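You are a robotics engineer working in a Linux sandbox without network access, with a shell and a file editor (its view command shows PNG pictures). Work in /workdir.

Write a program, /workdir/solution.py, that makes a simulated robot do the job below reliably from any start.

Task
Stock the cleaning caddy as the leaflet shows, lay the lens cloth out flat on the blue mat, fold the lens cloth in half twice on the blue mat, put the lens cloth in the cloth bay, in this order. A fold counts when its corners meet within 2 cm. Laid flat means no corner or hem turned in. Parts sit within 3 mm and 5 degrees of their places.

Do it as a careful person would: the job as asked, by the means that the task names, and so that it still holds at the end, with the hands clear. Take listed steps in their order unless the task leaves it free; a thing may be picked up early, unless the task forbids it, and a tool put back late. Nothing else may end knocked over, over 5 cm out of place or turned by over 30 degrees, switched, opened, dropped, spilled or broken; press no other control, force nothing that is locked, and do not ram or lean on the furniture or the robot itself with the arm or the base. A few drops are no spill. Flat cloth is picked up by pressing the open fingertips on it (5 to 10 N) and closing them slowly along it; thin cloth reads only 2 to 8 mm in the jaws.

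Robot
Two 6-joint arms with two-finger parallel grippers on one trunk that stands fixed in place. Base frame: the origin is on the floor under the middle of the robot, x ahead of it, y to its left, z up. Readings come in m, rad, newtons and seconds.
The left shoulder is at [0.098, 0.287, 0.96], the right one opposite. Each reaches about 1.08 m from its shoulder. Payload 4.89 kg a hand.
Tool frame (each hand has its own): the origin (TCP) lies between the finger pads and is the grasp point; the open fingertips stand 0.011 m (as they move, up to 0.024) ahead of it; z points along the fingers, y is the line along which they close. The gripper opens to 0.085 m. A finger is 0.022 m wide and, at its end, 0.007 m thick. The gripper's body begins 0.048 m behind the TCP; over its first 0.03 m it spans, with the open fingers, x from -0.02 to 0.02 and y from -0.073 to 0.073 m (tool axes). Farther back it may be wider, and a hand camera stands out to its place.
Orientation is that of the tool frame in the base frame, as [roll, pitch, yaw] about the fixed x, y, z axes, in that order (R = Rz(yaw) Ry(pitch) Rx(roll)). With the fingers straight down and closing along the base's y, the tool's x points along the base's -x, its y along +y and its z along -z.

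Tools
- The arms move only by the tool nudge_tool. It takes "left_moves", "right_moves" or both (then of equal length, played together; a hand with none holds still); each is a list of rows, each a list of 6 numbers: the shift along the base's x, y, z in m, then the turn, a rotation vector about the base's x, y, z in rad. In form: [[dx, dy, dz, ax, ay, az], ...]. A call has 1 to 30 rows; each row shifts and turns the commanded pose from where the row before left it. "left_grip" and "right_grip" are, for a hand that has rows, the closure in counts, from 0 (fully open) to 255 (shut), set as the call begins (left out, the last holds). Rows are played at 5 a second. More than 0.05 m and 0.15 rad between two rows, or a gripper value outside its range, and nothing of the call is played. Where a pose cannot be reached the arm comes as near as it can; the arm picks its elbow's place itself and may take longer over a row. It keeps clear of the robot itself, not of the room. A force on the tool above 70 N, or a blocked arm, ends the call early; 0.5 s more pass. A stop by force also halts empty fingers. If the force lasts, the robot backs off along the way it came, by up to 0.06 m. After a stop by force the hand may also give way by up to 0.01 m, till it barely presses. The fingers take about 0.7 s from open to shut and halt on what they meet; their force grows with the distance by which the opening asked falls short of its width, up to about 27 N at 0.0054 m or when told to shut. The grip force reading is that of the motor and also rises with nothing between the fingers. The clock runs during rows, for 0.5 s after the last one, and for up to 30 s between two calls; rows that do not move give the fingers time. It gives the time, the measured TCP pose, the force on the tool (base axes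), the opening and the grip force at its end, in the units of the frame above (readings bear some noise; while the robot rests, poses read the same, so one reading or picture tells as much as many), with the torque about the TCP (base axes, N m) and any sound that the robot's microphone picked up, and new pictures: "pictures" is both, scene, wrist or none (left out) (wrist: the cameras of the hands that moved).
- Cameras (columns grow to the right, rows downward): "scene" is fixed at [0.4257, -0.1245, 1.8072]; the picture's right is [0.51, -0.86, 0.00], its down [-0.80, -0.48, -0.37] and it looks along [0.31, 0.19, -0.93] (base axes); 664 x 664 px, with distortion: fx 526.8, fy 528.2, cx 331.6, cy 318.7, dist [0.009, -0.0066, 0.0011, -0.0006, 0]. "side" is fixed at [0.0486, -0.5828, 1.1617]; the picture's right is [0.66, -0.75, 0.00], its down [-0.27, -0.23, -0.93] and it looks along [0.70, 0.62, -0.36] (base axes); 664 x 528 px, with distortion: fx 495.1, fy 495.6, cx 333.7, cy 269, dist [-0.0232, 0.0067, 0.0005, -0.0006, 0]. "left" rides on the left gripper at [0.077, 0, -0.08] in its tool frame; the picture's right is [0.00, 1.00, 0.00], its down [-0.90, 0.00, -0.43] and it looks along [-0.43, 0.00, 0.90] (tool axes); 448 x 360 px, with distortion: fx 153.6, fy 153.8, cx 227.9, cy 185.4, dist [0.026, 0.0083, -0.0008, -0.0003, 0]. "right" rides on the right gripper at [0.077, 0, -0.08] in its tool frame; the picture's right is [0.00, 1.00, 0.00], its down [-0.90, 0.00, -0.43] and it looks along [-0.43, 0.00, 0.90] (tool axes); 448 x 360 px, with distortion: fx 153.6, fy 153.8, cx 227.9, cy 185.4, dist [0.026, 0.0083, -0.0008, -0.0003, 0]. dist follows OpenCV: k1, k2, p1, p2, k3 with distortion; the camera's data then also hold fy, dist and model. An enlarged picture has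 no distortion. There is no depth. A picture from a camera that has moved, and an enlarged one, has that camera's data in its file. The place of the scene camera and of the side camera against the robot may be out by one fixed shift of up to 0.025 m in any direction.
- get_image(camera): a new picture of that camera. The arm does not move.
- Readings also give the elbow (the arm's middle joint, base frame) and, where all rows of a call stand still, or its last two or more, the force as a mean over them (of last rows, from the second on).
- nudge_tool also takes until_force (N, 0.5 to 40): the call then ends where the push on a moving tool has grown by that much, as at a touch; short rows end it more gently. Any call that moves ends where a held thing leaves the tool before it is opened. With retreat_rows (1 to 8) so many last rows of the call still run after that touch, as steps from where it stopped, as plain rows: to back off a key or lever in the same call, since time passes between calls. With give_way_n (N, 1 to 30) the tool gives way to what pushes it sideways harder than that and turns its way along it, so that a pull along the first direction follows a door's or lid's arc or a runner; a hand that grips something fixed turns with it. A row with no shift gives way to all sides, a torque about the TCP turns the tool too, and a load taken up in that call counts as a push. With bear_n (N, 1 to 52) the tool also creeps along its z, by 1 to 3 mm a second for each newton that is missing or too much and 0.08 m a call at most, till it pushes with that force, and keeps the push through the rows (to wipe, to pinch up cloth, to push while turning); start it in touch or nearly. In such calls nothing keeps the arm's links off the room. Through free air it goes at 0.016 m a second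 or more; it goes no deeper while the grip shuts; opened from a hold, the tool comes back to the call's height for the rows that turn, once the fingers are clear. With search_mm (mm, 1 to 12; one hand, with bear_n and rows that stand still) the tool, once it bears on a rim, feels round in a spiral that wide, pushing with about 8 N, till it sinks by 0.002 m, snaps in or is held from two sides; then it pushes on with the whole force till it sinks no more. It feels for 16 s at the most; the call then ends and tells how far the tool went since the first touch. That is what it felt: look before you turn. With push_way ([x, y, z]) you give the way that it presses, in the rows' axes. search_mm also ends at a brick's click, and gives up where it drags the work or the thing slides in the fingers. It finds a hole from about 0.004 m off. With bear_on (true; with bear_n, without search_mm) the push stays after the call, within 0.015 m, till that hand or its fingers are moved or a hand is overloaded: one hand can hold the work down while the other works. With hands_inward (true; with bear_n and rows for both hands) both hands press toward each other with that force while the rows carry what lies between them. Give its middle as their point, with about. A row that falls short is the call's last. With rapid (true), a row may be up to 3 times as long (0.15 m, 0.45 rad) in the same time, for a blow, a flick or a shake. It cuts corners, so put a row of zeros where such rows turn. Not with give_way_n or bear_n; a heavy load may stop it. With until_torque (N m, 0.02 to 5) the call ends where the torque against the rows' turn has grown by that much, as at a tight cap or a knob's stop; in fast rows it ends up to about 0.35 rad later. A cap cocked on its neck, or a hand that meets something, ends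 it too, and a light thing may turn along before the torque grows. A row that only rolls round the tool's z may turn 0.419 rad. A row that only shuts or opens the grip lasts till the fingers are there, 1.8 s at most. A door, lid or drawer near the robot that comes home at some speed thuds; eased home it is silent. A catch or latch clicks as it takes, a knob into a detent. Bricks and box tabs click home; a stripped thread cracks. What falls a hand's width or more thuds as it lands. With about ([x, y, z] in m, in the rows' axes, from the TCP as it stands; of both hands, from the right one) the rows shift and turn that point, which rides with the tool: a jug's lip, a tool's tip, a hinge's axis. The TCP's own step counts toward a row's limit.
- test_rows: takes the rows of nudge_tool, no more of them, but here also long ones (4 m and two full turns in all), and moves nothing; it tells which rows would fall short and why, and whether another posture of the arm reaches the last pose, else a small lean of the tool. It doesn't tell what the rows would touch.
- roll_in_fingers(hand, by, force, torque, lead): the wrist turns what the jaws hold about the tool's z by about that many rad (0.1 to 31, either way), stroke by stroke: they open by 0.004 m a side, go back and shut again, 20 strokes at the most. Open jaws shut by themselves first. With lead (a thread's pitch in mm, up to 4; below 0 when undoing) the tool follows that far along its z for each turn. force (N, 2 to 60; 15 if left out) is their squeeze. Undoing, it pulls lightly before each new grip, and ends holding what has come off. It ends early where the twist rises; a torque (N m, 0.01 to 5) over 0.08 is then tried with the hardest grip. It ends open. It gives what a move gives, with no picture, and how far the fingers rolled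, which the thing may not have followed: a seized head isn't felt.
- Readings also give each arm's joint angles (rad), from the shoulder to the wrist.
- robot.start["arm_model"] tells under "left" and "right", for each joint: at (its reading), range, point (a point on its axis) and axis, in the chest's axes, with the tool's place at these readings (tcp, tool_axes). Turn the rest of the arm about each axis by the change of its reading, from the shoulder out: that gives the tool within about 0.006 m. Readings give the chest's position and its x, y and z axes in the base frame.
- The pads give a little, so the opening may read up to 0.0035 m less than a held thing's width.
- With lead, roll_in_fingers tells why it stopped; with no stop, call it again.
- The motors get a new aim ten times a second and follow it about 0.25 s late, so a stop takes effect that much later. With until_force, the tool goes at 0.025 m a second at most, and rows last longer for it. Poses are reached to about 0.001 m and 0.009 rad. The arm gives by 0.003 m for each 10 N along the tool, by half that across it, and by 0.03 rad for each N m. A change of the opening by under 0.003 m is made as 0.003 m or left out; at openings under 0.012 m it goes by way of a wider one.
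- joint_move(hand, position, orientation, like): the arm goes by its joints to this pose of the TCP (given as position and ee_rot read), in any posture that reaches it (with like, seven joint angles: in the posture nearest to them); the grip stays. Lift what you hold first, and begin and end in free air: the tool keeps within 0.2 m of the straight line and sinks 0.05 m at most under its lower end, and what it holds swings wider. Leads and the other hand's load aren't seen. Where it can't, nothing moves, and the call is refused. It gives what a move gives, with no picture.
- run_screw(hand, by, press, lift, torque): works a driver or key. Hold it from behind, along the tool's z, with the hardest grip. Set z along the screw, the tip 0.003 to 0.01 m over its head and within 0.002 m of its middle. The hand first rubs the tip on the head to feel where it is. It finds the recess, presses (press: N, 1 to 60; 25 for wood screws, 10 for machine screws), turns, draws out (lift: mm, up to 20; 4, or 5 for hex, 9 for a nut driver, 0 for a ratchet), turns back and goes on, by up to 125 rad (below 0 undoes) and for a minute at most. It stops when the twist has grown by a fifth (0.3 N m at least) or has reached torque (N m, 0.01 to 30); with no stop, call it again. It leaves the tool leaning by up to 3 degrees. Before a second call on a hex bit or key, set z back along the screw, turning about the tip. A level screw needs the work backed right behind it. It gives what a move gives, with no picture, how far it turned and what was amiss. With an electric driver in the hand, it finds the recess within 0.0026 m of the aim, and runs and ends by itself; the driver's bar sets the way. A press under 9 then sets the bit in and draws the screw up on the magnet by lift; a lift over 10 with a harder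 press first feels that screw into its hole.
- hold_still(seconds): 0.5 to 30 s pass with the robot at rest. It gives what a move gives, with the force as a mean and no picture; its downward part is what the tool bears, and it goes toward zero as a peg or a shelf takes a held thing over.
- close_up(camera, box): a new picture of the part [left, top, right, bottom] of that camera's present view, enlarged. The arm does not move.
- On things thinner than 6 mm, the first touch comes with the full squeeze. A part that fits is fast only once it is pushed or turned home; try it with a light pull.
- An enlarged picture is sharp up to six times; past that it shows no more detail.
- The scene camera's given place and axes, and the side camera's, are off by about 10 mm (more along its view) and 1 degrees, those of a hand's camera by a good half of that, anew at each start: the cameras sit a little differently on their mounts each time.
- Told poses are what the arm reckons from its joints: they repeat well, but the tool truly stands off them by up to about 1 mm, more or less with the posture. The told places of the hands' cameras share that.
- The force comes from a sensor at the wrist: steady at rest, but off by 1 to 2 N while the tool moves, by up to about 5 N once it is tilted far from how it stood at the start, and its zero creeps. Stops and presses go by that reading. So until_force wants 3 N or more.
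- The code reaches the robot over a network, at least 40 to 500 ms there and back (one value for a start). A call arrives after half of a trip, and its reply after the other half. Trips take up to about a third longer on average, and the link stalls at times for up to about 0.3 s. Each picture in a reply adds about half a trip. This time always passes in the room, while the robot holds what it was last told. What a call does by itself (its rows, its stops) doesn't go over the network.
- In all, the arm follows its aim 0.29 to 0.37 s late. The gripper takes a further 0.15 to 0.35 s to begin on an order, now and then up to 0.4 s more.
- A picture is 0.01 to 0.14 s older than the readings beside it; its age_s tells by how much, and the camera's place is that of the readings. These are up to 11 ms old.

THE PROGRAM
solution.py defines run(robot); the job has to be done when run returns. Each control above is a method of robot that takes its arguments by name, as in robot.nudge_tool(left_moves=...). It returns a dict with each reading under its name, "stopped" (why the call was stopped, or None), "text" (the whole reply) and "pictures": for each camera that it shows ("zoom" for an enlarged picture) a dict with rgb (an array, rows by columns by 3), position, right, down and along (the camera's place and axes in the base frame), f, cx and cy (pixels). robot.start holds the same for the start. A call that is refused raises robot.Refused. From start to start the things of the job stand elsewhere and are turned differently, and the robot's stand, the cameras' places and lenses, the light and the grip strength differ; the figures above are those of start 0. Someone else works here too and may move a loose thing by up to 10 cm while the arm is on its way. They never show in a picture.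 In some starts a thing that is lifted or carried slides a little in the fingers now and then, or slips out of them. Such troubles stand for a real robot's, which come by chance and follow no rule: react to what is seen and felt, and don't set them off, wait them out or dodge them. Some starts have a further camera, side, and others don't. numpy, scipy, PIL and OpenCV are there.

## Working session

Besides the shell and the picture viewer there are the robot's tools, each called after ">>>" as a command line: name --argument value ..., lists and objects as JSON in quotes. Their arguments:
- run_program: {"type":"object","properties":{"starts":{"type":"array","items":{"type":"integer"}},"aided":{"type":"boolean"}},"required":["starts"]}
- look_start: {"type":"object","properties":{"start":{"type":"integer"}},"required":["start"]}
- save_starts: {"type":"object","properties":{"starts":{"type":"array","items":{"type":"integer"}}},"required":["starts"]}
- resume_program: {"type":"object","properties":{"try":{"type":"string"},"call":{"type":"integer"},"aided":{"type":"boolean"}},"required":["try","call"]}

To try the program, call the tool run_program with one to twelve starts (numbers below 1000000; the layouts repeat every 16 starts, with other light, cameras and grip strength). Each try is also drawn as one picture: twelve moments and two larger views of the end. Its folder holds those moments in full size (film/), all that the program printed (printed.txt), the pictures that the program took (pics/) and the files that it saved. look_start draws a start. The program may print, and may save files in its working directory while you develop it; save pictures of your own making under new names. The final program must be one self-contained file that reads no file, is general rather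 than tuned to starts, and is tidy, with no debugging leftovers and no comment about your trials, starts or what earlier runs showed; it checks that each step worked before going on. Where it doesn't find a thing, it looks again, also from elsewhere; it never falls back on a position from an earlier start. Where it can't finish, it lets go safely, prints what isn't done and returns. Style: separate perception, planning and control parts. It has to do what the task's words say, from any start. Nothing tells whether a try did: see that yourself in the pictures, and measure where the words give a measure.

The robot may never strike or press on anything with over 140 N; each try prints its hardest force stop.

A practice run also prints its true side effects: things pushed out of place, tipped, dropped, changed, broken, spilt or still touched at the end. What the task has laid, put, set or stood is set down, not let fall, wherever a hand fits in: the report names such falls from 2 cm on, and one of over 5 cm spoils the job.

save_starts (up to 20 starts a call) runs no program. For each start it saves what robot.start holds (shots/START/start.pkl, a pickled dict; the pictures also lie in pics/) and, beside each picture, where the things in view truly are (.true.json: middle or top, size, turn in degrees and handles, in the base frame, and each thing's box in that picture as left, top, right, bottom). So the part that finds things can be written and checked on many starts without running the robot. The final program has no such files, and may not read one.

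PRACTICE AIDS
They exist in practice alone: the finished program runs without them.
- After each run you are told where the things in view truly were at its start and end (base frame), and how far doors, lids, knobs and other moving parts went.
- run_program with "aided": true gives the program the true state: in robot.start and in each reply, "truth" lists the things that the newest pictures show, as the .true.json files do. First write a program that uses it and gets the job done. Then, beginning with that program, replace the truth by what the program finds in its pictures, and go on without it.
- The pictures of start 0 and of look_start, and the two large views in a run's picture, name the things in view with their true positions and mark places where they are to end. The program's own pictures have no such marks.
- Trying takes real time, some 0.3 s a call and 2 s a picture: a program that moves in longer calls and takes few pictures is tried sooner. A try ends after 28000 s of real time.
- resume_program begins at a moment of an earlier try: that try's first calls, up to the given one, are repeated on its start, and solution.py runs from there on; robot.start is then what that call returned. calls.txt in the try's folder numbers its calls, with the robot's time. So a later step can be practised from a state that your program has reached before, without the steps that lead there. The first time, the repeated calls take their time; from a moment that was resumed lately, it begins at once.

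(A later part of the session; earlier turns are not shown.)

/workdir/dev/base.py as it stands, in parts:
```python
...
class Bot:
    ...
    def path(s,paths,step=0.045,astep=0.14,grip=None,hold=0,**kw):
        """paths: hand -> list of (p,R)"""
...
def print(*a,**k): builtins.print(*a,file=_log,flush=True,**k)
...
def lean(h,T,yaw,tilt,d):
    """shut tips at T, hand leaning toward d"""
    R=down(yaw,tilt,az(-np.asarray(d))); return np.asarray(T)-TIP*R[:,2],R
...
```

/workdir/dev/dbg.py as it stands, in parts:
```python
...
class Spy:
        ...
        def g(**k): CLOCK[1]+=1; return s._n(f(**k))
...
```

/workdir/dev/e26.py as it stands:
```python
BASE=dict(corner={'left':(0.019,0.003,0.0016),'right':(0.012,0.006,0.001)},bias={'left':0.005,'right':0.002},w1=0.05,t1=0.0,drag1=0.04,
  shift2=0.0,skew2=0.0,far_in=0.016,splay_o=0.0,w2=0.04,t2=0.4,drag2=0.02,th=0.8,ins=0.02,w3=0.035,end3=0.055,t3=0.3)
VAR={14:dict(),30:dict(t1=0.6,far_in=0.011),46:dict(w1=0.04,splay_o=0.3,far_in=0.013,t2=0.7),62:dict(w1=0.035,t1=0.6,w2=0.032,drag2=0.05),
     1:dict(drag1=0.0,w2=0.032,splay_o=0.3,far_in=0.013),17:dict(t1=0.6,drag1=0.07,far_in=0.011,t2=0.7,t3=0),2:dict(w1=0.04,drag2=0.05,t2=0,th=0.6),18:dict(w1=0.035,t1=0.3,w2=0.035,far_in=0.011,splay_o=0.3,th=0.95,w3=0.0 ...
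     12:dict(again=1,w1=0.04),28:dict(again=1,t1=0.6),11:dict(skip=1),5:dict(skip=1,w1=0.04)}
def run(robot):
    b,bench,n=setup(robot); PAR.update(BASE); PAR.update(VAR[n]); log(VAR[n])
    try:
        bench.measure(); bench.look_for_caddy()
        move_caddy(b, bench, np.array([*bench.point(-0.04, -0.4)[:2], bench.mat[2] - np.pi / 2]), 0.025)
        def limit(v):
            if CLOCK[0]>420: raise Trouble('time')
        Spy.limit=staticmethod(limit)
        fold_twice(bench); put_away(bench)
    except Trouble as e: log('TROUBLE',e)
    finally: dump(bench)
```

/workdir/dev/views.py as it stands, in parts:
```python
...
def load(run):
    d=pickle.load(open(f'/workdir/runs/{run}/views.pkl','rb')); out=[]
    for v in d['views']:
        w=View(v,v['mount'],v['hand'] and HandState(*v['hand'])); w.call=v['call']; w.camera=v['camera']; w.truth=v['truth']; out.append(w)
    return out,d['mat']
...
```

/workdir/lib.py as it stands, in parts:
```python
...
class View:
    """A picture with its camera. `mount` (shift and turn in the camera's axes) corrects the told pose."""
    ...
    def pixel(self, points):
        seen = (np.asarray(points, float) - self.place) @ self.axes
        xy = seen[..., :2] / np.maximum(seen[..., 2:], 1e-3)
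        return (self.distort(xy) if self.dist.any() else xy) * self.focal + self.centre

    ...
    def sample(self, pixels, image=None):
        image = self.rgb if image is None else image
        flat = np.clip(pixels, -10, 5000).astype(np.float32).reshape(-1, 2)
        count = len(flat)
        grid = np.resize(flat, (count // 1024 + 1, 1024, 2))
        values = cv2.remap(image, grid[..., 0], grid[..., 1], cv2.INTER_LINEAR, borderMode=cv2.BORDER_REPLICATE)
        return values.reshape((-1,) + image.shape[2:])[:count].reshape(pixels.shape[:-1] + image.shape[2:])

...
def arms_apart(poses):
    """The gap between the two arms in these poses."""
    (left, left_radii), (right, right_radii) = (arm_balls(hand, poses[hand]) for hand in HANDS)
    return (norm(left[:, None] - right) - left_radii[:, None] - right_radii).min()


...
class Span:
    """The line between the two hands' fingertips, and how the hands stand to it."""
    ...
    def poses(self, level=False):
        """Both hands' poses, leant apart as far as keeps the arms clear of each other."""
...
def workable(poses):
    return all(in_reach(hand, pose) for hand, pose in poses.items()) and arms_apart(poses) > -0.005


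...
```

View /workdir/v/a.png

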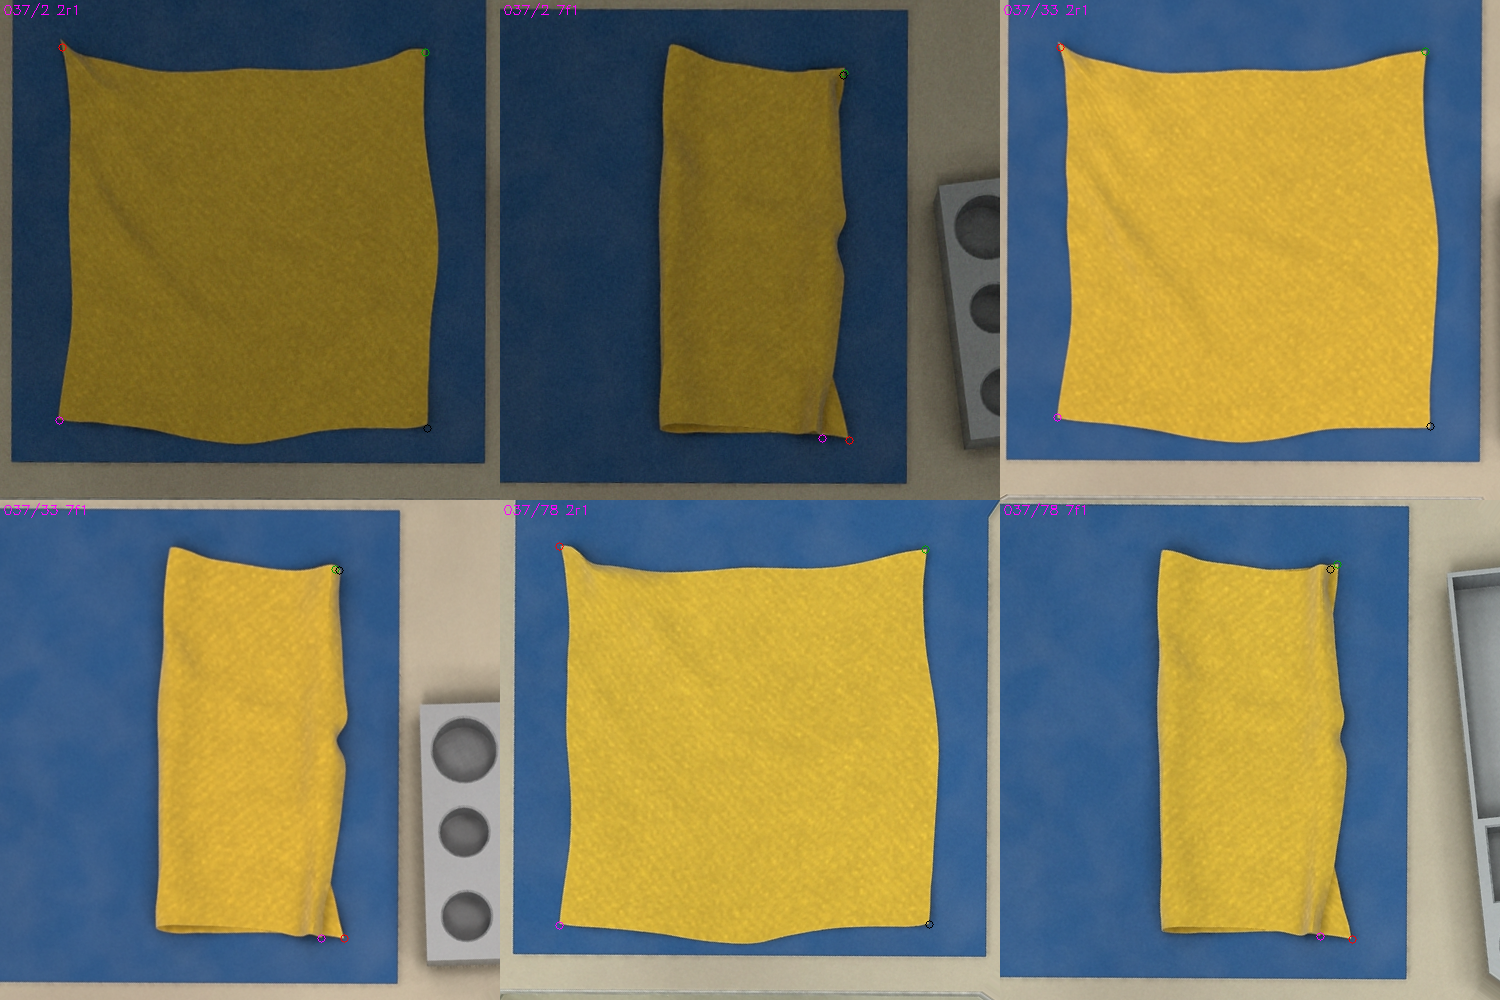

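```bash
cd /workdir && cat > /tmp/t2.py <<'E'
import sys,pickle,glob; sys.path.insert(0,'/workdir')
from lib import *
np.set_printoptions(precision=3,suppress=True,linewidth=200)
ims=[]
for r in ['037_start2','037_start33','037_start78']+sorted(glob.glob('runs/023*'))[:12]:
    r=r.split('/')[-1]
    try: d=pickle.load(open(f'runs/{r}/views.pkl','rb'))
    except Exception as e: continue
    V=[v for v in d['views'] if v['camera']=='scene']; v=V[2]; m=d['mat']
    vv=View(v,V[-1]['mount'],None)
    X,Y=np.meshgrid(m[0]-np.arange(0.15,0.30,0.001),m[1]+np.arange(0.2,-0.2,-0.002),indexing='ij')
    im=vv.sample(vv.pixel(np.stack([X,Y,X*0+m[3]-0.002],-1))); g=abs(np.diff(np.median(im,axis=1),axis=0)).sum(1); 
    k=50+g[50:].argmax(); print(r,m,'edge',0.15+0.001*(k+0.5),g[k].round(),'mat',0.15+0.001*(g[:50].argmax()+0.5)); ims.append(im.astype(np.uint8))
ims+=[ims[0]*0]*(-len(ims)%5)
cv2.imwrite('v/a.png',np.vstack([np.hstack(ims[k:k+5]) for k in range(0,len(ims),5)])[:,:,::-1])
for mx in (0.818,0.868):
  for y in (0,-0.025):
    for name,mid,ang,w,tw,tilt,sp in (('face',(mx-0.22,y,0.745),np.pi/2,0.115,(-np.pi,0),-1.0,(0,0)),('face1.3',(mx-0.22,y,0.745),np.pi/2,0.115,(-np.pi,0),-1.3,(0,0)),('end',(mx+0.035,y,0.76),np.pi/2,0.115,(-np.pi,0),0.3,(0,0)),
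       ('far diag',(mx+0.04,y,0.742),np.pi/2,0.125,(-1.25*np.pi,np.pi/4),0,(0,0)),('near diag',(mx-0.08,y,0.742),np.pi/2,0.125,(-0.75*np.pi,-np.pi/4),0,(0,0)),('right',(mx-0.02,y-0.06,0.742),np.pi,0.12,(-np.pi,-np.pi/4),0,(0.45,0)),
       ('F1 start',(mx-0.093,y-0.075,1.04),np.pi,0.27,(-np.pi,0),0,(0,0)),('F1 turn',(mx-0.093,y+0.125,0.82),np.pi,0.27,(-np.pi,0),0,(0,0)),('F1 end',(mx-0.093,y-0.055,0.75),np.pi,0.27,(-np.pi,0),0,(0,0))):
        s=Span(np.array(mid),ang,w,np.array(tw,float),tilt,np.array(sp,float)); P=s.poses(); print(mx,y,name,workable(P),'%.3f'%arms_apart(P),[p.lean[:2].round(2) for p in P.values()],['%.2f'%p.yaw for p in P.values()])
E
python3 /tmp/t2.py; grep -n "diag" -i dev/cg.py dev/e28.py | cut -c1-260 | head
```

```text
037_start2 [ 0.869 -0.075 -0.003  0.742] edge 0.2205 22.0 mat 0.1895
037_start33 [ 0.817 -0.126 -0.005  0.742] edge 0.2205 37.0 mat 0.1895
037_start78 [ 0.818 -0.075 -0.006  0.741] edge 0.2195 35.0 mat 0.1895
023_start1 [ 0.819 -0.125 -0.002  0.743] edge 0.2195 63.0 mat 0.1895
023_start13 [ 0.819 -0.076 -0.002  0.742] edge 0.2195 66.0 mat 0.1905
023_start16 [ 0.819 -0.025  0.003  0.743] edge 0.2205 63.0 mat 0.1895
023_start17 [ 0.819 -0.126  0.001  0.742] edge 0.2205 80.0 mat 0.1895
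023_start18 [ 0.868 -0.076  0.002  0.742] edge 0.2195 68.0 mat 0.1895
023_start19 [ 0.868 -0.125 -0.003  0.741] edge 0.2205 44.0 mat 0.1905
023_start2 [ 0.869 -0.074 -0.002  0.742] edge 0.2205 50.0 mat 0.1895
023_start20 [ 0.818 -0.075  0.001  0.742] edge 0.2195 57.0 mat 0.1905
023_start21 [ 0.819 -0.076 -0.     0.741] edge 0.2195 107.0 mat 0.1905
023_start22 [ 0.818  0.025 -0.001  0.742] edge 0.2195 67.0 mat 0.1905
023_start6 [ 0.818  0.025 -0.001  0.741] edge 0.2195 80.0 mat 0.1905
023_start7 [ 0.869 -0.125  0.003  0.742] edge 0.2195 51.0 mat 0.1905
0.818 0 face True 0.020 [array([-0.04, -1.  ]), array([ 0.04, -1.  ])] ['-1.57', '1.57']
0.818 0 face1.3 True 0.008 [array([-0. , -1.3]), array([ 0. , -1.3])] ['-1.57', '1.57']
0.818 0 end True 0.031 [array([-0.05,  0.13]), array([0.05, 0.13])] ['-1.57', '1.57']
0.818 0 far diag True 0.012 [array([-0.04,  0.  ]), array([ 0.04, -0.  ])] ['-2.36', '2.36']
0.818 0 near diag True 0.012 [array([-0.04,  0.  ]), array([ 0.04, -0.  ])] ['-0.79', '0.79']
0.818 0 right True 0.021 [array([-0.  , -0.45]), array([0., 0.])] ['0.00', '2.36']
0.818 0 F1 start True 0.020 [array([-0.,  0.]), array([ 0.04, -0.14])] ['0.00', '3.14']
0.818 0 F1 turn True 0.016 [array([-0.,  0.]), array([ 0.12, -0.25])] ['0.00', '3.14']
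0.818 0 F1 end True 0.053 [array([-0.,  0.]), array([0., 0.])] ['0.00', '3.14']
0.818 -0.025 face True 0.020 [array([-0.04, -1.  ]), array([ 0.04, -1.  ])] ['-1.57', '1.57']
0.818 -0.025 face1.3 True 0.008 [array([-0. , -1.3]), array([ 0. , -1.3])] ['-1.57', '1.57']
0.818 -0.025 end True 0.031 [array([-0.06,  0.11]), array([0.03, 0.16])] ['-1.57', '1.57']
0.818 -0.025 far diag True 0.012 [array([-0.04,  0.  ]), array([ 0.04, -0.  ])] ['-2.36', '2.36']
0.818 -0.025 near diag True 0.012 [array([-0.04,  0.  ]), array([ 0.04, -0.  ])] ['-0.79', '0.79']
0.818 -0.025 right True 0.021 [array([-0.  , -0.45]), array([0., 0.])] ['0.00', '2.36']
0.818 -0.025 F1 start True 0.024 [array([-0.,  0.]), array([ 0.03, -0.12])] ['0.00', '3.14']
0.818 -0.025 F1 turn True 0.018 [array([-0.,  0.]), array([ 0.09, -0.2 ])] ['0.00', '3.14']
0.818 -0.025 F1 end True 0.053 [array([-0.,  0.]), array([0., 0.])] ['0.00', '3.14']
0.868 0 face True 0.022 [array([-0.04, -1.  ]), array([ 0.04, -1.  ])] ['-1.57', '1.57']
0.868 0 face1.3 True 0.008 [array([-0. , -1.3]), array([ 0. , -1.3])] ['-1.57', '1.57']
0.868 0 end True 0.046 [array([-0.09, -0.03]), array([ 0.09, -0.03])] ['-1.57', '1.57']
0.868 0 far diag True 0.007 [array([-0.02, -0.06]), array([ 0.02, -0.06])] ['-2.36', '2.36']
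0.868 0 near diag True 0.012 [array([-0.04,  0.  ]), array([ 0.04, -0.  ])] ['-0.79', '0.79']
0.868 0 right True 0.005 [array([-0.  , -0.45]), array([ 0.03, -0.06])] ['0.00', '2.36']
0.868 0 F1 start True 0.013 [array([-0.  , -0.08]), array([ 0.09, -0.29])] ['0.00', '3.14']
0.868 0 F1 turn True 0.013 [array([-0.,  0.]), array([ 0.19, -0.42])] ['0.00', '3.14']
0.868 0 F1 end True 0.033 [array([-0.,  0.]), array([ 0.02, -0.08])] ['0.00', '3.14']
0.868 -0.025 face True 0.022 [array([-0.04, -1.  ]), array([ 0.04, -1.  ])] ['-1.57', '1.57']
0.868 -0.025 face1.3 True 0.008 [array([-0. , -1.3]), array([ 0. , -1.3])] ['-1.57', '1.57']
0.868 -0.025 end True 0.047 [array([-0.11, -0.06]), array([0.07, 0.01])] ['-1.57', '1.57']
0.868 -0.025 far diag True 0.008 [array([-0.03, -0.1 ]), array([ 0.01, -0.04])] ['-2.36', '2.36']
0.868 -0.025 near diag True 0.012 [array([-0.04,  0.  ]), array([ 0.04, -0.  ])] ['-0.79', '0.79']
0.868 -0.025 right True 0.010 [array([-0.  , -0.45]), array([ 0.01, -0.04])] ['0.00', '2.36']
0.868 -0.025 F1 start True 0.007 [array([-0.  , -0.04]), array([ 0.06, -0.25])] ['0.00', '3.14']
0.868 -0.025 F1 turn True 0.008 [array([-0.,  0.]), array([ 0.16, -0.37])] ['0.00', '3.14']
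0.868 -0.025 F1 end True 0.037 [array([-0.,  0.]), array([ 0.01, -0.06])] ['0.00', '3.14']
dev/cg.py:22:    if g.get('diag'):
dev/cg.py:23:        inner,w,dip=g['steps'][0]; p=tips_at('left',K+unit(n+e)*g['diag'],np.pi/4,level=True)
dev/cg.py:67: D1=dict(diag=.025,steps=[(0,.075,0),(0,.04,0),(0,0,0)]),
dev/cg.py:68: D2=dict(diag=.016,steps=[(0,.06,0),(0,.03,0),(0,0,0)]),
```

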